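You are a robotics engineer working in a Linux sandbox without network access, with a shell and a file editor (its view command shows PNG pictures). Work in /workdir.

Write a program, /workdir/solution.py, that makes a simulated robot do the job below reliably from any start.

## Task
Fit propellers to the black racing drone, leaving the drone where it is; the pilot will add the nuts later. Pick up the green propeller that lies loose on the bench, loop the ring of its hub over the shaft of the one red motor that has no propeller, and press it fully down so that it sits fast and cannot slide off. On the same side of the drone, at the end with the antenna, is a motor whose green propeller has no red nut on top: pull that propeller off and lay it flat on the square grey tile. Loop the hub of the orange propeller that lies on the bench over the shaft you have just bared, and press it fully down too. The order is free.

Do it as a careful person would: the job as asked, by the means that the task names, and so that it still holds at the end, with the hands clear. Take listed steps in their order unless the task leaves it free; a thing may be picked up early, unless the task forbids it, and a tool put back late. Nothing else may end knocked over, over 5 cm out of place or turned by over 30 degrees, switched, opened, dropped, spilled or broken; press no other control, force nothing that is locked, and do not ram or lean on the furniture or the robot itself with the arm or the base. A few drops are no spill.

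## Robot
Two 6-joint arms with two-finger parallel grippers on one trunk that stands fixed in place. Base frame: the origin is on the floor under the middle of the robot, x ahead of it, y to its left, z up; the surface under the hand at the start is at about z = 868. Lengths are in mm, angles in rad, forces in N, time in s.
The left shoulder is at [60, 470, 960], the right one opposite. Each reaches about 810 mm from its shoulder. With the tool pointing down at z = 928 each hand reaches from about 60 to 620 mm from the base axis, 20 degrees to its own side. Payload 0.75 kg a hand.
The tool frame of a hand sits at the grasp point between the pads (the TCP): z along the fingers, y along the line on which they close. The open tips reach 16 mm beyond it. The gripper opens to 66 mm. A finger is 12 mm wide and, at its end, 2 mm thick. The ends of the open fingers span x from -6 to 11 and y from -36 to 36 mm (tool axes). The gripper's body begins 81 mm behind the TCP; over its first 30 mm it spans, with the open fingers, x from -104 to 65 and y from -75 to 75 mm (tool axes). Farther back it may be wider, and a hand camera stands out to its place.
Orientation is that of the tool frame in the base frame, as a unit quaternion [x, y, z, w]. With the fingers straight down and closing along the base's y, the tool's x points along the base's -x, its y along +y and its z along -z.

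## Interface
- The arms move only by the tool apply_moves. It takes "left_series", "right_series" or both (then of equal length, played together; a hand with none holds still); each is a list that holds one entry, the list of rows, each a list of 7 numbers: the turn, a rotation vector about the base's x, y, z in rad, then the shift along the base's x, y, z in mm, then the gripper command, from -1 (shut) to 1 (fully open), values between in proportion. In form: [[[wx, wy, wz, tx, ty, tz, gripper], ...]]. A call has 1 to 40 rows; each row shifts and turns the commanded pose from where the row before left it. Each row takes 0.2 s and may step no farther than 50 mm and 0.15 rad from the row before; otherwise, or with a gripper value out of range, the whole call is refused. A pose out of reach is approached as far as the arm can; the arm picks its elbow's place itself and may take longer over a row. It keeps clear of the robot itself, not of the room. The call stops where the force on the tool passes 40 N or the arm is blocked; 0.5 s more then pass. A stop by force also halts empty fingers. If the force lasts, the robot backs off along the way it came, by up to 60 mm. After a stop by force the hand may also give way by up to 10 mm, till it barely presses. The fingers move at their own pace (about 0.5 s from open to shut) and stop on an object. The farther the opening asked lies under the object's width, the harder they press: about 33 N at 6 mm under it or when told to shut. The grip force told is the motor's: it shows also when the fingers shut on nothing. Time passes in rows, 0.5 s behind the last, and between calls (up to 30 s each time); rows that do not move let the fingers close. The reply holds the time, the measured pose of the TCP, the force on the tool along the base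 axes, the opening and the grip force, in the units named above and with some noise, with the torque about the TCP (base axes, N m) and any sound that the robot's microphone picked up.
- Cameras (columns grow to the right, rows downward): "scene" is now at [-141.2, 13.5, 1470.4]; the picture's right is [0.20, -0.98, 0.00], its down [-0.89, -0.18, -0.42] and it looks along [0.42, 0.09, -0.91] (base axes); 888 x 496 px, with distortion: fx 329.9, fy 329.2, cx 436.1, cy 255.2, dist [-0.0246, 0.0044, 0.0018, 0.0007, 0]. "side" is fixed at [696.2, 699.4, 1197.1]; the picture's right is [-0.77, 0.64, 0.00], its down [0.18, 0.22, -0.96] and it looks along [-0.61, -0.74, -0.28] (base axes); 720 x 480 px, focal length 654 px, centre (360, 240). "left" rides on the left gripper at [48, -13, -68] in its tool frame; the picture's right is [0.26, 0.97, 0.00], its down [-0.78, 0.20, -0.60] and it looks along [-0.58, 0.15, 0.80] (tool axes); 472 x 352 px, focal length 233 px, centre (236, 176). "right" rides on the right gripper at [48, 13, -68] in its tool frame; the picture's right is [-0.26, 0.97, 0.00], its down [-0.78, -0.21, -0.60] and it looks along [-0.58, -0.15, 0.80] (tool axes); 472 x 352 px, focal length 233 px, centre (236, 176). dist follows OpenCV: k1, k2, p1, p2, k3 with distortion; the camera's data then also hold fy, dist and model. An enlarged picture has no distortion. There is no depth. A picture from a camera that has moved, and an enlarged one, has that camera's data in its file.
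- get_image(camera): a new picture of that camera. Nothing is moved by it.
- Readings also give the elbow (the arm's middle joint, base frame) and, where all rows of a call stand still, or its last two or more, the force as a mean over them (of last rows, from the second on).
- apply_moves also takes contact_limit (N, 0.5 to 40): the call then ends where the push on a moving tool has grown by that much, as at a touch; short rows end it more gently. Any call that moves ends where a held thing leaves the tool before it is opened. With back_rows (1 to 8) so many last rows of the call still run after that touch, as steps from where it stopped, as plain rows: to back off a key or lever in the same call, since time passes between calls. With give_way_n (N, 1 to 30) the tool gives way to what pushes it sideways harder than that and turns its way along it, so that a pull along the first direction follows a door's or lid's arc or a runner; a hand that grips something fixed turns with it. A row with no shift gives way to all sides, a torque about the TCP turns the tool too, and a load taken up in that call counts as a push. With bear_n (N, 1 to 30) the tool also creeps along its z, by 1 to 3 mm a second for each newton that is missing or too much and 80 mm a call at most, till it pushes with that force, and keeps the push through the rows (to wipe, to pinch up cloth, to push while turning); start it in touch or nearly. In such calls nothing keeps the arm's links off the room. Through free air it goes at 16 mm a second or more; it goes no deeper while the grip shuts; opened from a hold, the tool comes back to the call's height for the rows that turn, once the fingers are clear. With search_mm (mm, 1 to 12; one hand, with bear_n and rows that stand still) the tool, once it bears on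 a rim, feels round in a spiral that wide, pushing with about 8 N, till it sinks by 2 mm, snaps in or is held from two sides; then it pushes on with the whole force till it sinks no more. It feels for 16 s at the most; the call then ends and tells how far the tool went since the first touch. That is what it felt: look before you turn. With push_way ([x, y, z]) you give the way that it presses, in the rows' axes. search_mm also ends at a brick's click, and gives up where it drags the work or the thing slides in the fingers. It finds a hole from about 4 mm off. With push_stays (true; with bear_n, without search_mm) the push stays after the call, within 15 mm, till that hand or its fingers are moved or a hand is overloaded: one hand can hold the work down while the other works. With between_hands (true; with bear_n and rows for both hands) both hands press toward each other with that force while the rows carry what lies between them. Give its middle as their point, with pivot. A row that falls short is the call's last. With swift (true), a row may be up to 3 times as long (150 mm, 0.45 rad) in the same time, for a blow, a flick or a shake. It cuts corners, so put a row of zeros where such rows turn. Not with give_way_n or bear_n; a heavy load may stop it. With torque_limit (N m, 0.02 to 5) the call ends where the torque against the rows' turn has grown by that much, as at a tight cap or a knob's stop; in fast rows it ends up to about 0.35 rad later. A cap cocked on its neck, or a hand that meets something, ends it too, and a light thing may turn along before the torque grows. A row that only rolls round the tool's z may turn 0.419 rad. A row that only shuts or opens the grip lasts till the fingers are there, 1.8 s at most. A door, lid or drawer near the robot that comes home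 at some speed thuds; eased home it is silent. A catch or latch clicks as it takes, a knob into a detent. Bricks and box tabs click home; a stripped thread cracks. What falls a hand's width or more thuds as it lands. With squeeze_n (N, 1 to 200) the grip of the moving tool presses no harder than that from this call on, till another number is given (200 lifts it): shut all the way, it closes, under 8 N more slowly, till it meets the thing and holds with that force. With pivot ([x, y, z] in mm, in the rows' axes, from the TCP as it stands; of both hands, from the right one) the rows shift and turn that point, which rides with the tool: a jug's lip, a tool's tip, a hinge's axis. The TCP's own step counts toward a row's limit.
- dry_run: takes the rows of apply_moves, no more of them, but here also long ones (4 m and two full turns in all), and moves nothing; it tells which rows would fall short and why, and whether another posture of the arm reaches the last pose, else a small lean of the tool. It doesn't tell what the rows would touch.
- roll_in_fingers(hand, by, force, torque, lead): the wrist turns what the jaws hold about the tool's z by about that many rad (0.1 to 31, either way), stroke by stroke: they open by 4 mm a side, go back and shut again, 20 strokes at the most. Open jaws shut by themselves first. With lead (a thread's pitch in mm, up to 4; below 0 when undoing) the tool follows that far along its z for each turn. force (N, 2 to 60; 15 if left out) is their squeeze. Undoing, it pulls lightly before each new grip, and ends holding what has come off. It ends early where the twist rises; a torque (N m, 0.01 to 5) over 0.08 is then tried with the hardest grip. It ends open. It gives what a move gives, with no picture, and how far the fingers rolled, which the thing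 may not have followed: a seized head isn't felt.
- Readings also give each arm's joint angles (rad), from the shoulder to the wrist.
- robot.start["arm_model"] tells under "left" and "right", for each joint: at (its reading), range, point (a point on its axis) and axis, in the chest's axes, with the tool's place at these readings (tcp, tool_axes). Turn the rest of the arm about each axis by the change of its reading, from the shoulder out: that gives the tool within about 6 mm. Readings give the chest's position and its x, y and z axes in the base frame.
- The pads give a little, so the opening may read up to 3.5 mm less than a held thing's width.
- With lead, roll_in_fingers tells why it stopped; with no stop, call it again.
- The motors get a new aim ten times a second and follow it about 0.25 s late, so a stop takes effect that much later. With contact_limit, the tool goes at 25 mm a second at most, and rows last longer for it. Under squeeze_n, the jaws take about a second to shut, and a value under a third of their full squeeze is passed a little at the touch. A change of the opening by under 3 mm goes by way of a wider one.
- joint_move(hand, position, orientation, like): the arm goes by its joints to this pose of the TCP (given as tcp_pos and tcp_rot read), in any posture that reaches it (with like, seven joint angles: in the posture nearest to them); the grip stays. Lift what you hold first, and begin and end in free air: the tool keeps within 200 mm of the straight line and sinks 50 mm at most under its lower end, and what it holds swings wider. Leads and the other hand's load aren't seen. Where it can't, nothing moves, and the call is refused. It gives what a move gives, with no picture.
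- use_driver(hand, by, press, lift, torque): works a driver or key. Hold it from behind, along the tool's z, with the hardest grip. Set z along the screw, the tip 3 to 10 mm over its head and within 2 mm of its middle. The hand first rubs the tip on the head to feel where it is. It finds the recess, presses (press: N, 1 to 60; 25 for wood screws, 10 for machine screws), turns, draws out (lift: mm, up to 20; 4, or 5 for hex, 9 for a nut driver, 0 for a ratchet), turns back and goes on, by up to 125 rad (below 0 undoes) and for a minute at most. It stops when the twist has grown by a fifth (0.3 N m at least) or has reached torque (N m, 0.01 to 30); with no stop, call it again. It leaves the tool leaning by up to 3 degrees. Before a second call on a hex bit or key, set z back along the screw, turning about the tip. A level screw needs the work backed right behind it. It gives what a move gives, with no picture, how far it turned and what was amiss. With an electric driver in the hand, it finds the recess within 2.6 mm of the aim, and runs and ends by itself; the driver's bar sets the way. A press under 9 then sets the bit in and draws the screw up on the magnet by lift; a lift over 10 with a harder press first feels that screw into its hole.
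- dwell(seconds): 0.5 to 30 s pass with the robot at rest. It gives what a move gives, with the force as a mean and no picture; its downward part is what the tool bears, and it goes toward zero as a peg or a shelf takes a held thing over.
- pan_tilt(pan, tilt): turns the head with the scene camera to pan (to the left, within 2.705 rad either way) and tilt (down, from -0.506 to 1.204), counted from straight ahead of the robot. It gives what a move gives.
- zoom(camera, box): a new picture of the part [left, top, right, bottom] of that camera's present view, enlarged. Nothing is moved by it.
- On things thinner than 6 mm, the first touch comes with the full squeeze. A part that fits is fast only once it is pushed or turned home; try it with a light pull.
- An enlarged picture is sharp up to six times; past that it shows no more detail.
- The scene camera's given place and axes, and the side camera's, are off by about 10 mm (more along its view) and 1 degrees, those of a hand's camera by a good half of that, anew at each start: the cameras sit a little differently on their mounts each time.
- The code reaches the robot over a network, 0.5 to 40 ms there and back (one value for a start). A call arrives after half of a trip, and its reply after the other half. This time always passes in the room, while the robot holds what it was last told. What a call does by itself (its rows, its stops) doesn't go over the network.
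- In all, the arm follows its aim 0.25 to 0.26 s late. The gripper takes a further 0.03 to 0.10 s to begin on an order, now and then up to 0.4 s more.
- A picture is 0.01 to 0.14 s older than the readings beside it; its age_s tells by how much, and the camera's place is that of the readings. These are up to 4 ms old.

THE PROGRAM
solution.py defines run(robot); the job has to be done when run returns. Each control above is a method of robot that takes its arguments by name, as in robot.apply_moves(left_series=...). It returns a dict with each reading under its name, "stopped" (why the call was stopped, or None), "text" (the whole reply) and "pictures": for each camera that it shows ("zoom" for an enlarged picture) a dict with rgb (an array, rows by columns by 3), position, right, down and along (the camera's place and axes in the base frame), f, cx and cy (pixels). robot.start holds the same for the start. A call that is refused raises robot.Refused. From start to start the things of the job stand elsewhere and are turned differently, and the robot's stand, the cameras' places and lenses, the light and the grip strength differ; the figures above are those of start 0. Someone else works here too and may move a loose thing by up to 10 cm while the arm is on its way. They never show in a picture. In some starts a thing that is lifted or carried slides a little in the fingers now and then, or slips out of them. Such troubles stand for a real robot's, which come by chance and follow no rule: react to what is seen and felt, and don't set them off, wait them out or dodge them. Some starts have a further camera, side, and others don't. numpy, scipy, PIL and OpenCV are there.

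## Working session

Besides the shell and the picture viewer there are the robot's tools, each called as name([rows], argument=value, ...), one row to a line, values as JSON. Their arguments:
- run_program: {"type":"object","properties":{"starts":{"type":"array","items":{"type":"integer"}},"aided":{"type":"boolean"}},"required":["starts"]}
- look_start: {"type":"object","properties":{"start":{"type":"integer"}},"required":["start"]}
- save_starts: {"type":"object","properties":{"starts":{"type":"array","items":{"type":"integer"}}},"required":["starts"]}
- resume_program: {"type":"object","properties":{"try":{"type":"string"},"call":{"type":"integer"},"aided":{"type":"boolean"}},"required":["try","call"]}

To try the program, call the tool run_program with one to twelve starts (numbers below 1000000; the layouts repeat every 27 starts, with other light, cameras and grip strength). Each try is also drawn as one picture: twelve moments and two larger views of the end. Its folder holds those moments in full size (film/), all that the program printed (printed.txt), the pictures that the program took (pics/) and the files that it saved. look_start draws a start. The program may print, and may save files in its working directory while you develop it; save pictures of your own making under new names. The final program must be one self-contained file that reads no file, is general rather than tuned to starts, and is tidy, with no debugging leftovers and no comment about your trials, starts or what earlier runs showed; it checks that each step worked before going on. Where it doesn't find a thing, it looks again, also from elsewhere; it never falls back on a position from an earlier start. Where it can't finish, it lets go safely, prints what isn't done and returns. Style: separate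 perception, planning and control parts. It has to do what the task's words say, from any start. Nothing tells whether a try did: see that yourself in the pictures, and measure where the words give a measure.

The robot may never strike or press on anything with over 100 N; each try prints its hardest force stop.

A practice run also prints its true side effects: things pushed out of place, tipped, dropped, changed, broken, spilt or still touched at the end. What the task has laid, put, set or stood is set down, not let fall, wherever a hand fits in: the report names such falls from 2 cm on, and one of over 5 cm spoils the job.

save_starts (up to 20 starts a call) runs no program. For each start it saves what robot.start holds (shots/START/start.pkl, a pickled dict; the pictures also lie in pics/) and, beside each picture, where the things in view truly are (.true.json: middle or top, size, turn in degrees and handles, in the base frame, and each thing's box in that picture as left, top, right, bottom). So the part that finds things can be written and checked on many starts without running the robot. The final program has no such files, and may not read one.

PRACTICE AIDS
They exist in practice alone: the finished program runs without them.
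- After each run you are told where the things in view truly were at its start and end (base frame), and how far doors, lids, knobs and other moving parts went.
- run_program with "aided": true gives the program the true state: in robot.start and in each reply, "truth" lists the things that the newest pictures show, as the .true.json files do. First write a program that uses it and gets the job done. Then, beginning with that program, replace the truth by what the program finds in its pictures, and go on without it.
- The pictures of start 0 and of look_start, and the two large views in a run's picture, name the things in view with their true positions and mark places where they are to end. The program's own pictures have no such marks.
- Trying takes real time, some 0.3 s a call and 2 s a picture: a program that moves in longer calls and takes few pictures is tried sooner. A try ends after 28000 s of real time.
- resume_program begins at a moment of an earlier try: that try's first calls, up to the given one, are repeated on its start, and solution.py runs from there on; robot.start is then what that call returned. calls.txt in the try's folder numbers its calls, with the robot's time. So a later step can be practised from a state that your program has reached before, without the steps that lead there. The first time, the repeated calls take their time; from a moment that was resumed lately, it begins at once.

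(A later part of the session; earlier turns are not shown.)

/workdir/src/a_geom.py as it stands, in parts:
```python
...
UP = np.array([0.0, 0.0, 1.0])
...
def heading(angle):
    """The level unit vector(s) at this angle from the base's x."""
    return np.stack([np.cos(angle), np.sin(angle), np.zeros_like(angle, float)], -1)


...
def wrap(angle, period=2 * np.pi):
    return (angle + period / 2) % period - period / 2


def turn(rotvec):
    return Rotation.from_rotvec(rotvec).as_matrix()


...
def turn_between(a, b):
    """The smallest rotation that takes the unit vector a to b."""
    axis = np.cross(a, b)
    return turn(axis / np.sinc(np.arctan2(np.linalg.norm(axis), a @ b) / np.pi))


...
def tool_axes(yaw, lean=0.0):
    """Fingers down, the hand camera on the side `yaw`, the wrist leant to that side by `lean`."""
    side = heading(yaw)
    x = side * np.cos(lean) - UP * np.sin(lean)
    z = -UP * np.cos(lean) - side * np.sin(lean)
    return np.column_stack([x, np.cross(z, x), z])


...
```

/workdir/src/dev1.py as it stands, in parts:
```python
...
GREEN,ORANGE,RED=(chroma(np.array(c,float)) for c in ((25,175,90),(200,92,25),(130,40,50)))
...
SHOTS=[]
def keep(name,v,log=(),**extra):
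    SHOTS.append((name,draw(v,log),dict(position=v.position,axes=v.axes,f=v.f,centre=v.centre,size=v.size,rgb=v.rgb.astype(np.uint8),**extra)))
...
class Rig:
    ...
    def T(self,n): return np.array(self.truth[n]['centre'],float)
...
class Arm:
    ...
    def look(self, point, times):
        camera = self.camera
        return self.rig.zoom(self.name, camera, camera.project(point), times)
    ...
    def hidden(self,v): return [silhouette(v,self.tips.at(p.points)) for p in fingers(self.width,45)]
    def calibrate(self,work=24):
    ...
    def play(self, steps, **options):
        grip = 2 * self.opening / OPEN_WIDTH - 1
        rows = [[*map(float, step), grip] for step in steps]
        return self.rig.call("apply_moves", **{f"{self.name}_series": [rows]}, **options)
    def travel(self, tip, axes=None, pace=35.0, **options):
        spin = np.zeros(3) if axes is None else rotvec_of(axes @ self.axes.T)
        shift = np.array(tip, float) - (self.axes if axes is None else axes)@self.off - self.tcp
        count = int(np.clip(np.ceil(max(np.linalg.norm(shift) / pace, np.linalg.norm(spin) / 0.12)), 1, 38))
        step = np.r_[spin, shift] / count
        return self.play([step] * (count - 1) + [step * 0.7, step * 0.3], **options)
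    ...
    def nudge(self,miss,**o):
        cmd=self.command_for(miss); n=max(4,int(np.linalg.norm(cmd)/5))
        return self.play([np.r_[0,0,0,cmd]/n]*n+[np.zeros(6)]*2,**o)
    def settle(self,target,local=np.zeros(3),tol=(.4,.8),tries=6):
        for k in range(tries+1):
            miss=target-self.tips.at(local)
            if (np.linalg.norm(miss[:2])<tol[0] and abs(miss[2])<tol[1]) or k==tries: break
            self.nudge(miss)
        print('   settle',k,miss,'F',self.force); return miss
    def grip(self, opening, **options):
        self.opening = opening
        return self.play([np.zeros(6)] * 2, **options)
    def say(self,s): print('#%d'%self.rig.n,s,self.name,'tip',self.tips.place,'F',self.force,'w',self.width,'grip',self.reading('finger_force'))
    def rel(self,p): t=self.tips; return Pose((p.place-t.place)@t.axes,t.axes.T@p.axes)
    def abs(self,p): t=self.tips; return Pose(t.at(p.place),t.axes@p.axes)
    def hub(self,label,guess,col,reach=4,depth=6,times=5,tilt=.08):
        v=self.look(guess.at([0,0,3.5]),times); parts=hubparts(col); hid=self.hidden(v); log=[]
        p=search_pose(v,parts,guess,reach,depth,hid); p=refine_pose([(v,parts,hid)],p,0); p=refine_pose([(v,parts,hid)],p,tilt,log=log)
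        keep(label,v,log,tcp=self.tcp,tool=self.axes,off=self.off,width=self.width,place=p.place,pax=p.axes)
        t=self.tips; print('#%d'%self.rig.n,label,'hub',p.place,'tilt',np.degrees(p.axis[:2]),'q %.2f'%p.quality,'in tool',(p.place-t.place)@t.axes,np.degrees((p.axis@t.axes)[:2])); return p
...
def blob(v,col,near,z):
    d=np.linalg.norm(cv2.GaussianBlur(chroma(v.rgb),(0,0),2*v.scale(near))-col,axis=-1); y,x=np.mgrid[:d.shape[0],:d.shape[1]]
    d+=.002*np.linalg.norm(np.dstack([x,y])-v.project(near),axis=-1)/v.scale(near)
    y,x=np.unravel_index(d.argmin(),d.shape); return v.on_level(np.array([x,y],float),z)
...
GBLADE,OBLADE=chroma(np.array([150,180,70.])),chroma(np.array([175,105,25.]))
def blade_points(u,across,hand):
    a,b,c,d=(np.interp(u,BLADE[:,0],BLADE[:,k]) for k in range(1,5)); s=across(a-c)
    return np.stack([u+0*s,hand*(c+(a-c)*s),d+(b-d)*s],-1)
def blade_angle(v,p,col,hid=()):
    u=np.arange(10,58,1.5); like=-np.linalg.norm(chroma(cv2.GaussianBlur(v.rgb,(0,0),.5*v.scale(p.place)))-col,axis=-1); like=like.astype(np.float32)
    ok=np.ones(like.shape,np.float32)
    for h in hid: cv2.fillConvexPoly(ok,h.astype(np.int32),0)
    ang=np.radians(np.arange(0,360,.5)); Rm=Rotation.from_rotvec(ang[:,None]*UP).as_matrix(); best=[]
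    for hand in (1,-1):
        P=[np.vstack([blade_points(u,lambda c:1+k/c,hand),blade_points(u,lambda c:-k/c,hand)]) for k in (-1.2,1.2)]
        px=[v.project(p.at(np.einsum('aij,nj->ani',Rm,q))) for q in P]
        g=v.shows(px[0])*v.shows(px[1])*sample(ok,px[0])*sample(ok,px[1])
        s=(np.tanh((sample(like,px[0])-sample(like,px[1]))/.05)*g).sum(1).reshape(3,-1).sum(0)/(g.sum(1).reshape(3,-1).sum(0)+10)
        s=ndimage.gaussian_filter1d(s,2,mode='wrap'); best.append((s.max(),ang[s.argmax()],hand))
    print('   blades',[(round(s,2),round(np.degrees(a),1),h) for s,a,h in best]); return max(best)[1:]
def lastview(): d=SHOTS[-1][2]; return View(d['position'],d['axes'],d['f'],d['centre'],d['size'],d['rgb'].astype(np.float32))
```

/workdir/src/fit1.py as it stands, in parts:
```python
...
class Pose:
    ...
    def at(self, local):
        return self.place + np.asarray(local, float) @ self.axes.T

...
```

run_program(starts=[4], aided=true)

```text
start 4: the program ran to its end; ended at 187 s after 130 calls; force stops 0; side effects: none; picture: runs/013_start4/film.png
truly, at the start (base frame, mm): front left motor middle [183.0, 89.0, 889.0], turned to -0.0 degrees (shut 0.0, open 360.0); rear left propeller middle [310.0, -25.0, 901.0], turned -90.0 degrees; fireproof tile middle [299.0, 375.0, 871.0], turned -90.0 degrees; rear left motor middle [298.0, -30.0, 889.0], turned to -0.0 degrees (shut 0.0, open 360.0); drone antenna middle [404.0, 40.0, 940.0], turned -135.0 degrees; racing drone middle [321.0, 99.0, 887.0], turned -135.0 degrees; rear right propeller nut middle [448.0, 112.0, 908.0], turned -90.0 degrees; front right propeller nut middle [357.0, 244.0, 905.0], turned -85.0 degrees; front right propeller middle [350.0, 255.0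, 899.0], turned -85.0 degrees; rear right propeller middle [447.0, 97.0, 901.0], turned -90.0 degrees; front right motor middle [345.0, 239.0, 890.0], turned to -0.0 degrees (shut 0.0, open 360.0); rear right motor middle [448.0, 112.0, 889.0], turned to -0.0 degrees (shut 0.0, open 360.0); drone battery socket middle [396.0, 11.0, 889.0], turned to -0.0 degrees (shut 0.0, open 25.0); tape wad middle [485.0, 151.0, 871.0], turned -90.0 degrees; front left propeller middle [305.0, -172.0, 873.0], turned -30.0 degrees; sanding sponge middle [529.0, 215.0, 881.0]
truly, at the end (base frame, mm): front left motor middle [183.0, 89.0, 889.0], turned to -0.0 degrees (shut 0.0, open 360.0); rear left propeller middle [310.0, -25.0, 901.0], turned -90.0 degrees; fireproof tile middle [299.0, 375.0, 871.0], turned -90.0 degrees; rear left motor middle [298.0, -30.0, 889.0], turned to -0.0 degrees (shut 0.0, open 360.0); front left propeller middle [285.0, -181.0, 873.0], turned -53.0 degrees; anticlockwise spare propeller middle [339.0, -285.0, 873.0], turned -90.0 degrees; plywood strip middle [452.0, -134.0, 877.0], turned -117.0 degrees; tape measure middle [504.0, -196.0, 881.0], turned -114.0 degrees; drone battery socket middle [396.0, 11.0, 889.0], turned to -0.0 degrees (shut 0.0, open 25.0); front right propeller nut middle [357.0, 244.0, 905.0], turned -85.0 degrees; front right propeller middle [350.0, 255.0, 899.0], turned -85.0 degrees; front right motor middle [345.0, 239.0, 890.0], turned to -0.0 degrees (shut 0.0, open 360.0); drone antenna middle [404.0, 40.0, 940.0], turned -135.0 degrees; masking tape roll middle [555.0, -128.0, 884.0], turned -90.0 degrees; racing drone middle [321.0, 99.0, 887.0], turned -135.0 degrees; rear right propeller nut middle [448.0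, 112.0, 908.0], turned -90.0 degrees
truly, parts that move: front left motor turns from 0 (shut) to 360 (open) degrees: -0 at the start, -0 to -0 on the way, -0 at the end; rear left motor turns from 0 (shut) to 360 (open) degrees: -0 at the start, -0 to -0 on the way, -0 at the end; front right motor turns from 0 (shut) to 360 (open) degrees: -0 at the start, -0 to -0 on the way, -0 at the end; rear right motor turns from 0 (shut) to 360 (open) degrees: -0 at the start, -0 to -0 on the way, -0 at the end; drone battery socket turns from 0 (shut) to 25 (open) degrees: -0 at the start, -0 to -0 on the way, -0 at the end
np.float64(29.0), -1)]
#87 near hub [ 276.81 -182.72  875.87] tilt [-0.7  -2.07] q 0.84 in tool [-8.17 -1.59 22.8 ] [19.51 -0.49]
   settle 3 [-0.11 -0.07  0.32] F [ 2.8  3.4 -0.1]
#91 nearer hub [ 276.63 -182.93  876.38] tilt [-0.61 -2.11] q 0.83 in tool [-2.04 -0.05 10.59] [19.66 -0.64]
   settle 1 [-0.05 -0.08 -0.75] F [3.9 3.3 4.4]
#93 down right tip [ 277.87 -181.7   880.22] F [ 9.6  7.5 16.1] w 17.1 grip 0.7
#94 lean-20 down hub [ 276.67 -183.44  876.08] tilt [-0.63 -2.15] q 0.82 in tool [ 0.17 -1.51  4.4 ] [19.45 -0.51]
#95 shut right tip [ 277.57 -182.63  880.42] F [ 2.4  0.5 11.8] w 13.3 grip 4.7
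#96 shut hub [ 276.1  -182.6   876.25] tilt [-0.72 -2.06] q 0.81 in tool [0.   0.29 4.42] [19.55 -0.62]
#97 up right tip [ 277.26 -181.97  894.2 ] F [-4.7 -5.  -7. ] w 0.0 grip 0.0
#98 up hub [ 274.08 -181.83  876.19] tilt [-1.16 -1.9 ] q 0.84 in tool [-3.35  0.82 17.95] [21.22 -1.35]
#99 shaken right tip [ 280.78 -182.27  897.36] F [ 9.2  8.3 -0.4] w 0.0 grip 0.1
#100 shaken hub [ 283.24 -178.74  871.54] tilt [-2.61 -1.32] q 0.21 in tool [-11.83   2.69  23.19] [22.17 -0.33]
   settle 2 [-0.69 -2.53 -3.81] F [ 8.1  6.7 22. ]
===== lean+20
#107 far hub [ 274.39 -180.04  875.24] tilt [-1.24 -0.71] q 0.84 in tool [-18.93   4.81  46.27] [21.55 -0.01]
   blades [(np.float32(0.45), np.float64(49.0), 1), (np.float32(0.79), np.float64(30.5), -1)]
#110 near hub [ 273.51 -188.85  881.4 ] tilt [-0.92 -0.6 ] q 0.14 in tool [16.07  0.56 20.87] [-20.99  -0.77]
   settle 3 [0.43 1.42 1.19] F [-5.  -4.2 -5.5]
#114 nearer hub [ 273.85 -189.    875.82] tilt [-1.63 -1.51] q 0.70 in tool [ 2.98 -0.29 15.85] [-19.09   0.12]
   settle 3 [0.25 0.08 0.22] F [ 2.6  4.  -1.2]
#118 down right tip [ 274.2  -189.48  880.91] F [ 0.  -1.6 16.3] w 17.1 grip 0.4
#119 lean+20 down hub [ 274.3  -189.38  875.99] tilt [-4.35 -0.96] q 0.65 in tool [1.76 0.07 4.59] [-20.03   2.28]
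#120 shut right tip [ 274.6  -188.17  880.89] F [-0.7  0.3 11.3] w 13.6 grip 5.7
#121 shut hub [ 275.78 -189.19  876.25] tilt [-2.06 -1.  ] q 0.64 in tool [ 2.47 -1.27  4.03] [-21.08   0.11]
#122 up right tip [ 273.27 -190.52  895.29] F [  0.3  -0.9 -10.4] w 11.2 grip 5.6
#123 up hub [ 274.47 -188.92  888.35] tilt [-1.55 -2.8 ] q 0.70 in tool [ 0.74 -0.66  7.15] [-17.42  -0.  ]
#124 shaken right tip [ 276.32 -186.72  900.66] F [ 8.9  6.  -0.8] w 11.2 grip 4.9
#125 shaken hub [ 277.59 -184.99  893.9 ] tilt [-2.01 -3.56] q 0.71 in tool [ 0.62 -0.67  7.03] [-17.19   0.08]
   settle 2 [-0.61 -1.78 -1.1 ] F [4.6 6.1 9.5]
```

```bash
cd /workdir && grep -v settle runs/013_start4/printed.txt | head -52 | sed 's/np.float[0-9]*//g' | cut -c1-140
```

```text
right fingers [ 4.21  2.53 10.3 ] [5.73 1.4  8.29] 0.5652034170925617 66.1 17.8
===== edge
#10 far hub [ 290.82 -176.05  874.85] tilt [-0.09 -0.95] q 0.81 in tool [-9.43 14.25 65.82] [-0.71 -0.65]
   blades [((0.38), (72.0), 1), ((0.83), (60.5), -1)]
#13 near hub [ 291.45 -177.71  875.54] tilt [ 0.59 -1.44] q 0.82 in tool [ 9.66 -1.07 23.9 ] [-0.09 -0.78]
#17 nearer hub [ 291.27 -177.86  876.04] tilt [ 0.77 -0.95] q 0.78 in tool [ 5.12  0.92 11.11] [-0.5  -0.64]
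#21 down right tip [ 294.62 -172.89  877.97] F [1.9 3.5 5.9] w 17.8 grip 0.0
#22 edge down hub [ 291.01 -178.54  876.18] tilt [ 0.83 -0.75] q 0.76 in tool [6.74 0.37 1.62] [-1.22 -0.63]
#23 shut right tip [ 294.52 -172.97  877.66] F [0.8 1.  8.6] w 10.5 grip 9.8
#24 shut hub [ 290.98 -179.47  876.19] tilt [ 0.87 -0.8 ] q 0.69 in tool [ 7.44 -0.13  1.27] [-1.29 -0.74]
  #25 STOP stopped in row 7 (right hand): the held thing left the tool; the commanded pose is now the measured one
#25 up right tip [ 295.26 -173.69  888.95] F [5.6 7.5 2.7] w 0.0 grip 0.1
#26 up hub [ 292.51 -180.5   880.  ] tilt [0.41 1.99] q 0.06 in tool [ 7.25 -1.06  8.97] [-1.67  1.31]
#27 shaken right tip [ 296.13 -174.46  888.2 ] F [4.7 5.4 1.7] w 0.0 grip 0.0
#28 shaken hub [ 291.21 -181.41  882.34] tilt [3.41 0.79] q 0.06 in tool [8.38 0.81 5.99] [-1.58 -1.87]
===== e4.3
#35 far hub [ 291.98 -185.1   874.9 ] tilt [ 0.43 -1.58] q 0.83 in tool [ 2.91 -5.02 49.07] [ 3.1  -0.16]
   blades [((0.37), (71.0), 1), ((0.81), (59.0), -1)]
#38 near hub [ 291.42 -186.53  875.69] tilt [ 0.69 -1.3 ] q 0.82 in tool [ 6.24 -0.54 27.6 ] [-1.66 -0.13]
#41 nearer hub [ 291.58 -187.01  876.01] tilt [ 0.75 -1.04] q 0.77 in tool [ 4.68 -0.29 11.04] [-2.46  0.1 ]
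#45 down right tip [ 295.22 -181.96  880.04] F [2.1 3.1 7.6] w 17.1 grip 0.3
#46 e4.3 down hub [ 291.38 -187.52  876.17] tilt [ 0.76 -0.95] q 0.75 in tool [ 6.94 -0.65  3.47] [-2.89  0.11]
#47 shut right tip [ 294.61 -181.78  879.15] F [-2.9 -2.7  6.6] w 9.1 grip 3.8
#48 shut hub [ 288.55 -189.    875.99] tilt [ 0.88 -0.83] q 0.72 in tool [9.58 0.04 2.66] [-2.91  0.04]
#49 up right tip [ 294.37 -181.65  894.59] F [-2.7 -1.8 -8.8] w 9.1 grip 3.7
#50 up hub [ 288.18 -189.02  891.43] tilt [1.77 1.88] q 0.75 in tool [9.65 0.02 3.08] [-3.11  1.23]
#51 shaken right tip [ 296.33 -180.68  899.53] F [ 8.6  9.6 -1.4] w 9.1 grip 3.4
#52 shaken hub [ 290.09 -187.91  896.68] tilt [1.37 1.78] q 0.75 in tool [9.6  0.16 2.66] [-3.4   1.43]
===== e3.5
#59 far hub [ 289.75 -185.19  875.09] tilt [ 0.34 -1.24] q 0.82 in tool [-2.36  0.47 56.14] [0.05 0.4 ]
   blades [((0.4), (57.0), 1), ((0.81), (46.0), -1)]
#62 near hub [ 288.7  -185.79  875.56] tilt [ 0.66 -1.48] q 0.81 in tool [ 7.35  0.14 25.02] [-0.93 -0.5 ]
#66 nearer hub [ 289.05 -186.    876.13] tilt [ 1.05 -1.35] q 0.77 in tool [ 2.78 -0.21 10.51] [-0.83 -0.7 ]
#70 down right tip [ 293.58 -181.89  880.4 ] F [2.4 4.1 9. ] w 17.8 grip 0.1
#71 e3.5 down hub [ 288.9  -186.53  875.98] tilt [ 1.07 -1.41] q 0.74 in tool [ 6.53 -1.54  4.22] [-1.56 -0.61]
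#72 shut right tip [ 293.33 -182.05  880.02] F [ 0.  -1.4  6.1] w 11.2 grip 4.8
#73 shut hub [ 286.73 -185.62  876.07] tilt [ 1.47 -1.18] q 0.70 in tool [7.57 0.32 3.8 ] [-1.87 -0.34]
  #74 STOP stopped in row 6 (right hand): the held thing left the tool; the commanded pose is now the measured one
#74 up right tip [ 293.48 -183.26  889.36] F [5.3 6.1 3.9] w 0.0 grip 15.8
#75 up hub [ 288.99 -184.73  886.57] tilt [ 2.67 -0.26] q 0.01 in tool [4.57 1.08 2.84] [-1.74 -0.91]
#76 shaken right tip [ 293.55 -184.33  886.9 ] F [5.  4.6 1.5] w 0.0 grip 15.4
#77 shaken hub [ 284.74 -184.57  875.54] tilt [1.12 2.07] q 0.04 in tool [ 7.44  4.35 11.51] [-1.26  1.75]
===== lean-20
#84 far hub [ 273.94 -183.68  874.92] tilt [-0.9  -1.23] q 0.80 in tool [ 9.43  8.33 52.83] [ 3.3  -0.51]
   blades [((0.39), (48.0), 1), ((0.82), (29.0), -1)]
#87 near hub [ 276.81 -182.72  875.87] tilt [-0.7  -2.07] q 0.84 in tool [-8.17 -1.59 22.8 ] [19.51 -0.49]
#91 nearer hub [ 276.63 -182.93  876.38] tilt [-0.61 -2.11] q 0.83 in tool [-2.04 -0.05 10.59] [19.66 -0.64]
#93 down right tip [ 277.87 -181.7   880.22] F [ 9.6  7.5 16.1] w 17.1 grip 0.7
#94 lean-20 down hub [ 276.67 -183.44  876.08] tilt [-0.63 -2.15] q 0.82 in tool [ 0.17 -1.51  4.4 ] [19.45 -0.51]
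#95 shut right tip [ 277.57 -182.63  880.42] F [ 2.4  0.5 11.8] w 13.3 grip 4.7
#96 shut hub [ 276.1  -182.6   876.25] tilt [-0.72 -2.06] q 0.81 in tool [0.   0.29 4.42] [19.55 -0.62]
#97 up right tip [ 277.26 -181.97  894.2 ] F [-4.7 -5.  -7. ] w 0.0 grip 0.0
```

View /workdir/runs/013_start4/sheet0.jpg

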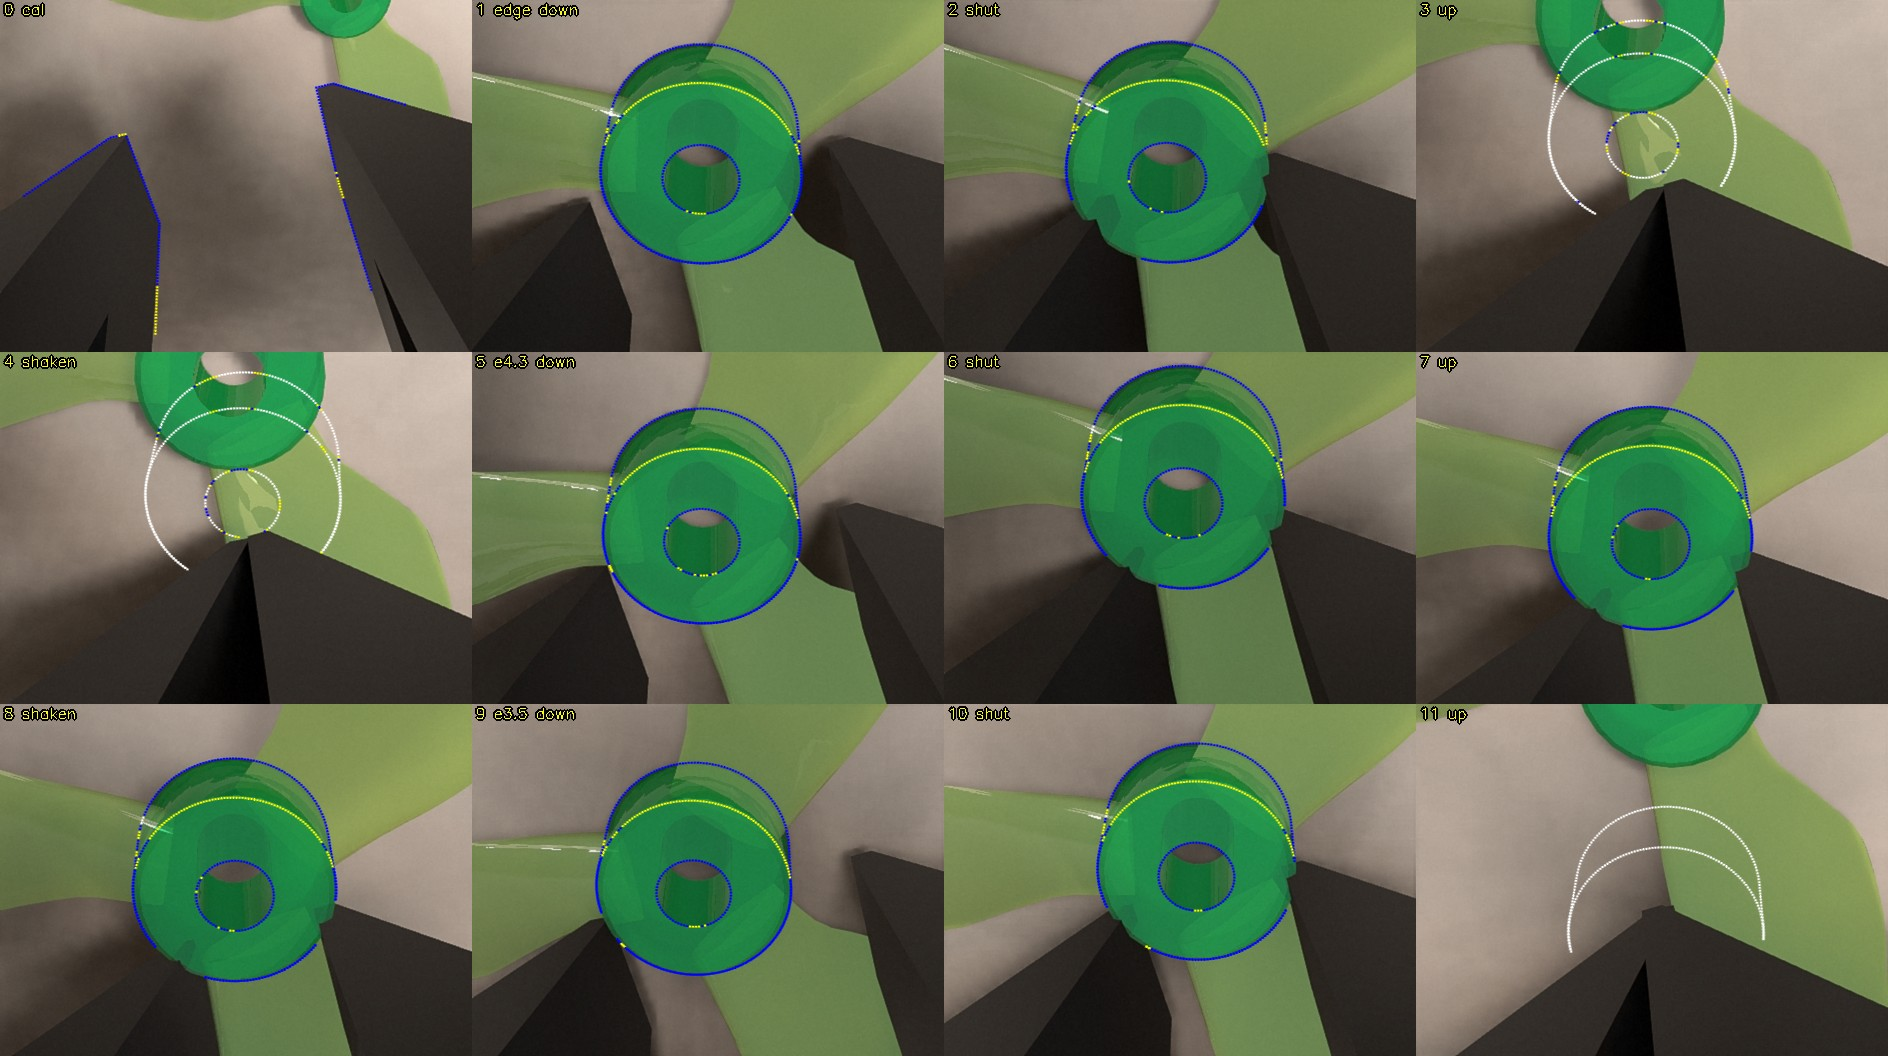

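View /workdir/runs/013_start4/sheet1.jpg

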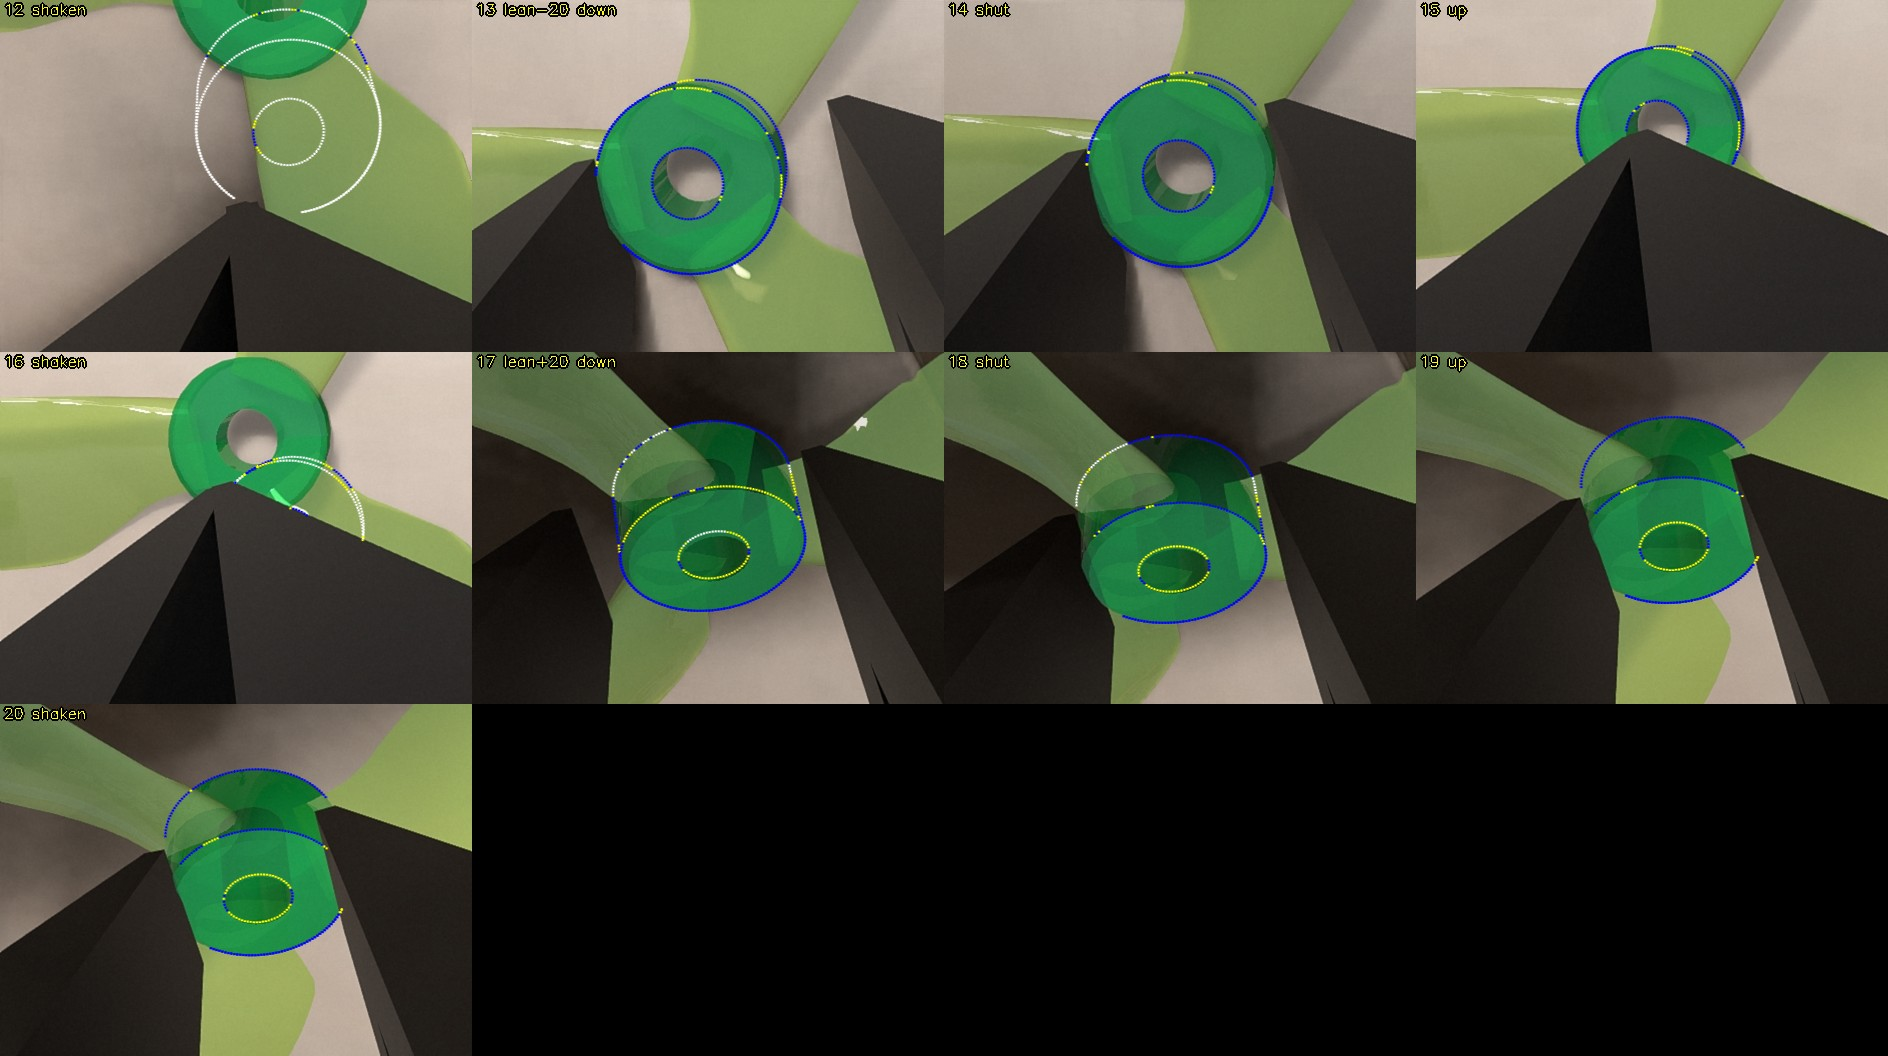

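```bash
cd /workdir && sed -i "s/print('   blades',\[(round(s,2),round(np.degrees(a),1),h) for s,a,h in best\])/print('   blades',' '.join('%.2f %.1f %d;'%(s,np.degrees(a),h) for s,a,h in best))/" src/dev1.py && cat > src/exp2.py <<'E'
def job(rig):
    L,R=rig.left,rig.right
    L.travel([330,300,1120]); 
    green=rig.T('front left propeller')-[1.7,12.9,5]
    yaw=np.radians(240); A=tool_axes(yaw)
    R.travel([*R.tips.place[:2],1090]); R.travel(green+[0,0,200],A); R.travel(green+[0,0,55],A); R.calibrate(22); SHOTS.pop()
    h=Pose(green,np.eye(3))
    for name,u,z,roll,sq in (('u44',44,1,0,10),('u44 hard',44,1,0,30),('u36',36,.5,0,10),('u36 roll',36,2,18,15),('u13',13,1,0,8),('u22 roll',22,2.5,25,10)):
        print('=====',name)
        v=R.look(h.place,2); h=R.hub('far',Pose(blob(v,GREEN,h.place,h.place[2]+4)-[0,0,4],np.eye(3)),GREEN,4,25,4); SHOTS.pop(); a,hand=blade_angle(v,h,GBLADE,R.hidden(v))
        yaw=np.radians(235); yaw+=wrap(a+np.pi-yaw,2*np.pi/3)
        U=turn_between(UP,h.axis); A=U@turn(-heading(yaw)*hand*np.radians(roll))@tool_axes(yaw)
        g=blade_points(np.array(float(u)),lambda c:.5,hand); g[2]=z; g=U@turn(UP*(yaw+np.pi))@g
        R.travel(h.place+g+40*UP,A,pace=10); R.travel(h.place+g+18*UP,A,pace=10); h=R.hub('near',h,GREEN); SHOTS.pop()
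        R.settle(h.place+g+8*UP,tries=2,tol=(.7,1)); R.settle(h.place+g,tries=2,tol=(.7,1))
        R.say('down'); h=R.hub(name+' down',h,GREEN); SHOTS.pop(); keep(name,R.look(R.tips.at([u/2,0,0]),2))
        R.grip(0,squeeze_n=sq); R.say('shut'); h2=R.hub('shut',h,GREEN,6,tilt=.2); rel=R.rel(h2); SHOTS.pop()
        R.nudge(15*UP); R.say('up'); g=R.hub('up',R.abs(rel),GREEN,6,tilt=.2); SHOTS.pop()
        R.play([[0,0,0,20,0,10],[0,0,0,-20,0,-10]]*3+[[0]*6]*30); R.say('shaken'); g=R.hub('shaken',R.abs(rel),GREEN,6,tilt=.2); SHOTS.pop(); keep(name,R.look(R.tips.at([u/2,0,0]),2))
        R.settle(h.place+UP,rel.place,tries=2); R.grip(22); R.nudge(15*UP); R.travel(h.at([0,0,55]))
E
cat src/a_geom.py src/fit1.py src/dev1.py src/exp2.py > solution.py
```

```text
(no output)
```

run_program(starts=[4], aided=true)

```text
start 4: the program ran to its end; ended at 201 s after 144 calls; force stops 1, the hardest at 49 N; side effects: none; picture: runs/014_start4/film.png
truly, at the start (base frame, mm): front left motor middle [183.0, 89.0, 889.0], turned to -0.0 degrees (shut 0.0, open 360.0); rear left propeller middle [310.0, -25.0, 901.0], turned -90.0 degrees; fireproof tile middle [299.0, 375.0, 871.0], turned -90.0 degrees; rear left motor middle [298.0, -30.0, 889.0], turned to -0.0 degrees (shut 0.0, open 360.0); drone antenna middle [404.0, 40.0, 940.0], turned -135.0 degrees; racing drone middle [321.0, 99.0, 887.0], turned -135.0 degrees; rear right propeller nut middle [448.0, 112.0, 908.0], turned -90.0 degrees; front right propeller nut middle [357.0, 244.0, 905.0], turned -85.0 degrees; front right propeller middle [350.0, 255.0, 899.0], turned -85.0 degrees; rear right propeller middle [447.0, 97.0, 901.0], turned -90.0 degrees; front right motor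 middle [345.0, 239.0, 890.0], turned to -0.0 degrees (shut 0.0, open 360.0); rear right motor middle [448.0, 112.0, 889.0], turned to -0.0 degrees (shut 0.0, open 360.0); drone battery socket middle [396.0, 11.0, 889.0], turned to -0.0 degrees (shut 0.0, open 25.0); tape wad middle [485.0, 151.0, 871.0], turned -90.0 degrees; front left propeller middle [305.0, -172.0, 873.0], turned -30.0 degrees; sanding sponge middle [529.0, 215.0, 881.0]
truly, at the end (base frame, mm): front left motor middle [183.0, 89.0, 889.0], turned to -0.0 degrees (shut 0.0, open 360.0); rear left propeller middle [310.0, -25.0, 901.0], turned -90.0 degrees; fireproof tile middle [299.0, 375.0, 871.0], turned -90.0 degrees; rear left motor middle [298.0, -30.0, 889.0], turned to -0.0 degrees (shut 0.0, open 360.0); front left propeller middle [277.0, -215.0, 873.0], turned -60.0 degrees; anticlockwise spare propeller middle [339.0, -285.0, 873.0], turned -90.0 degrees; plywood strip middle [452.0, -134.0, 877.0], turned -117.0 degrees; front right propeller nut middle [357.0, 244.0, 905.0], turned -85.0 degrees; tape measure middle [504.0, -196.0, 881.0], turned -114.0 degrees; front right propeller middle [350.0, 255.0, 899.0], turned -85.0 degrees; drone battery socket middle [396.0, 11.0, 889.0], turned to -0.0 degrees (shut 0.0, open 25.0); front right motor middle [345.0, 239.0, 890.0], turned to -0.0 degrees (shut 0.0, open 360.0); drone antenna middle [404.0, 40.0, 940.0], turned -135.0 degrees; masking tape roll middle [555.0, -128.0, 884.0], turned -90.0 degrees; racing drone middle [321.0, 99.0, 887.0], turned -135.0 degrees; rear right propeller nut middle [448.0, 112.0, 908.0], turned -90.0 degrees
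truly, parts that move: front left motor turns from 0 (shut) to 360 (open) degrees: -0 at the start, -0 to -0 on the way, -0 at the end; rear left motor turns from 0 (shut) to 360 (open) degrees: -0 at the start, -0 to -0 on the way, -0 at the end; front right motor turns from 0 (shut) to 360 (open) degrees: -0 at the start, -0 to -0 on the way, -0 at the end; rear right motor turns from 0 (shut) to 360 (open) degrees: -0 at the start, -0 to -0 on the way, -0 at the end; drone battery socket turns from 0 (shut) to 25 (open) degrees: -0 at the start, -0 to -0 on the way, -0 at the end
.34 -204.24  872.41] tilt [ 1.13 -1.13] q 0.72 in tool [ 8.33 23.22 53.55] [ -1.17 -18.59]
   blades 0.32 57.0 1; 0.75 44.5 -1;
#104 near hub [ 258.38 -205.55  875.31] tilt [-0.21 -1.84] q 0.79 in tool [14.3  -7.26 18.42] [1.   0.51]
   settle 1 [-0.15 -0.21  0.47] F [1.5 3.7 6.6]
   settle 2 [-0.75 -0.82 -0.13] F [-0.3  1.3  5.5]
#107 down right tip [ 266.63 -193.81  876.51] F [-0.3  1.3  5.5] w 22.0 grip 0.0
#108 u13 down hub [ 258.2  -206.21  875.67] tilt [-0.12 -1.68] q 0.76 in tool [14.71 -2.98  0.55] [0.46 0.54]
#110 shut right tip [ 265.85 -194.27  876.55] F [-2.2 -0.7  0.9] w 2.1 grip 8.5
#111 shut hub [ 256.05 -205.27  883.08] tilt [-3.14  0.18] q 0.19 in tool [14.63 -0.85 -6.71] [1.57 4.3 ]
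#112 up right tip [ 264.89 -195.45  889.96] F [ -1.8  -1.7 -10.7] w 1.4 grip 6.5
#113 up hub [ 254.28 -206.23  900.37] tilt [-0.36  1.9 ] q 0.20 in tool [15.42  0.02 -9.97] [0.59 3.27]
#114 shaken right tip [ 268.16 -193.38  894.89] F [ 8.1  8.7 -2. ] w 1.4 grip 7.0
#115 shaken hub [ 259.48 -203.9   901.41] tilt [-2.41  2.42] q 0.16 in tool [13.67 -1.26 -6.33] [0.97 5.03]
   settle 2 [-1.39 -0.63 -5.86] F [ 2.  -1.1 34.5]
===== u22 roll
#123 far hub [ 260.05 -209.26  874.59] tilt [-0.49 -1.12] q 0.78 in tool [-0.9  -2.78 49.97] [2.48 1.09]
   blades 0.36 53.5 1; 0.81 41.5 -1;
#126 near hub [ 259.73 -211.44  864.78] tilt [-0.1  -1.14] q 0.09 in tool [28.46  7.21 34.2 ] [ -1.13 -24.29]
   settle 2 [-0.56 -1.31 -2.81] F [-4.8 -5.6 16.1]
  #130 STOP stopped in row 3 (right hand): the force on the tool passed its limit at 49 N (the readings are from after the stop); the commanded pose is now the measured one
   settle 2 [ -0.6   -1.16 -11.  ] F [-2.6 -7.   2.5]
#130 down right tip [ 273.78 -192.37  878.74] F [-2.6 -7.   2.5] w 22.4 grip 0.1
#131 u22 roll down hub [ 255.34 -210.76  873.11] tilt [ 1.09 -0.59] q 0.72 in tool [26.25  0.99  4.48] [ -2.93 -25.27]
#133 shut right tip [ 273.64 -191.33  878.63] F [-2.3 -5.9 -1.8] w 0.0 grip 9.8
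#134 shut hub [ 255.31 -211.38  873.55] tilt [ 3.54 -0.08] q 0.71 in tool [27.26 -0.58  4.53] [ -5.11 -26.11]
#135 up right tip [ 273.24 -192.14  893.21] F [ 0.3 -1.8 -8.7] w 0.0 grip 9.0
#136 up hub [ 255.67 -212.21  875.88] tilt [ 4.07 -2.27] q 0.13 in tool [26.81  4.54 16.5 ] [ -2.51 -28.6 ]
#137 shaken right tip [ 275.17 -188.17  898.75] F [ 4.   8.3 -2.3] w 0.0 grip 9.3
#138 shaken hub [ 253.55 -206.64  887.29] tilt [4.41 0.99] q 0.04 in tool [28.71  5.39  9.28] [ -5.44 -26.32]
   settle 2 [0.41 0.65 0.92] F [ -5.4 -10.1   0.2]
```

```bash
cd /workdir && grep -v -e settle -e blades -e ' far ' -e ' near ' runs/014_start4/printed.txt | head -34 | cut -c1-140
```

```text
right fingers [ 4.28  2.73 10.41] [5.77 1.39 7.75] 0.7032920626210578 66.1 21.7
===== u44
#16 down right tip [ 309.99 -138.06  876.33] F [0.2 1.4 7.8] w 21.7 grip 0.0
#17 u44 down hub [ 291.71 -179.48  875.21] tilt [ 0.67 -1.87] q 0.81 in tool [45.07 -4.48  0.06] [-0.02 -1.08]
#19 shut right tip [ 306.92 -136.02  876.34] F [-1.   3.8  8. ] w 1.4 grip 10.0
#20 shut hub [ 289.9  -183.94  859.09] tilt [ 0.53 -1.65] q 0.02 in tool [50.43 -9.24 15.99] [-0.11 -0.44]
#21 up right tip [ 309.01 -137.1   893.66] F [-2.8 -4.1 -9. ] w 0.0 grip 29.9
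#22 up hub [ 295.41 -190.86  858.63] tilt [ 3.66 -0.86] q 0.70 in tool [ 52.97 -15.05  35.64] [-0.18 -2.84]
#23 shaken right tip [ 311.52 -136.56  897.83] F [ 8.2  8.9 -0.8] w 0.0 grip 30.3
#24 shaken hub [ 298.01 -189.84  864.13] tilt [ 3.59 -1.54] q 0.66 in tool [ 52.64 -15.01  34.08] [ 0.19 -3.12]
===== u44 hard
#39 down right tip [ 296.93 -154.99  876.69] F [1.9 1.8 6.6] w 22.0 grip 0.1
#40 u44 hard down hub [ 261.18 -181.63  875.42] tilt [ 0.28 -1.84] q 0.83 in tool [44.47 -3.42 -0.15] [-1.03 -0.91]
#42 shut right tip [ 296.51 -154.48  876.5 ] F [-0.9 -2.6  6. ] w 0.0 grip 29.9
#43 shut hub [ 261.76 -179.22  869.23] tilt [-2.38 -0.01] q 0.13 in tool [42.79 -2.45  5.96] [0.32 2.21]
#44 up right tip [ 296.11 -154.03  892.01] F [-0.7 -1.9 -8.4] w 0.0 grip 30.5
#45 up hub [ 260.22 -178.86  890.4 ] tilt [-0.12  3.19] q 0.14 in tool [43.58 -1.84  2.02] [-1.05  2.92]
#46 shaken right tip [ 298.94 -152.67  896.67] F [ 8.   9.2 -0.9] w 0.0 grip 30.1
#47 shaken hub [ 263.46 -177.38  893.69] tilt [-3.33  1.55] q 0.14 in tool [43.19 -1.87  3.04] [2.07 3.6 ]
===== u36
#62 down right tip [ 286.11 -163.98  876.58] F [3.6 4.3 4.9] w 22.0 grip 0.0
#63 u36 down hub [ 263.14 -193.94  875.28] tilt [-0.57 -2.02] q 0.85 in tool [37.46 -4.83 -0.16] [-0.23  0.36]
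#65 shut right tip [ 286.99 -165.48  876.49] F [8.4 7.8 8.4] w 0.0 grip 8.2
#66 shut hub [ 262.81 -193.39  874.85] tilt [-0.11 -0.46] q 0.14 in tool [36.88 -2.61  0.32] [-1.55  1.18]
#67 up right tip [ 286.22 -165.63  893.2 ] F [-1.7 -1.5 -9.5] w 0.0 grip 8.4
#68 up hub [ 261.44 -194.17  896.07] tilt [4.55 2.59] q 0.17 in tool [37.72 -2.41 -2.76] [-4.81 -0.2 ]
#69 shaken right tip [ 289.15 -164.19  896.97] F [ 7.   9.5 -1.6] w 0.0 grip 7.6
#70 shaken hub [ 264.7  -192.66  898.63] tilt [3.33 1.85] q 0.18 in tool [37.43 -2.62 -1.84] [-3.82  0.22]
===== u36 roll
#85 down right tip [ 275.84 -173.37  878.41] F [-4.1 -2.4 13.8] w 21.7 grip 0.1
#86 u36 roll down hub [ 259.19 -206.    873.77] tilt [ 1.52 -1.85] q 0.69 in tool [36.51 -3.74  4.1 ] [ -2.2  -19.01]
#88 shut right tip [ 276.67 -173.18  877.9 ] F [-1.5  1.8 11.2] w 12.6 grip 14.1
#89 shut hub [ 257.71 -205.55  877.25] tilt [4.72 6.47] q 0.69 in tool [37.4  -2.93 -0.38] [-10.87 -16.91]
#90 up right tip [ 275.48 -174.08  891.55] F [-0.9 -1.7 -9.2] w 0.0 grip 23.5
```

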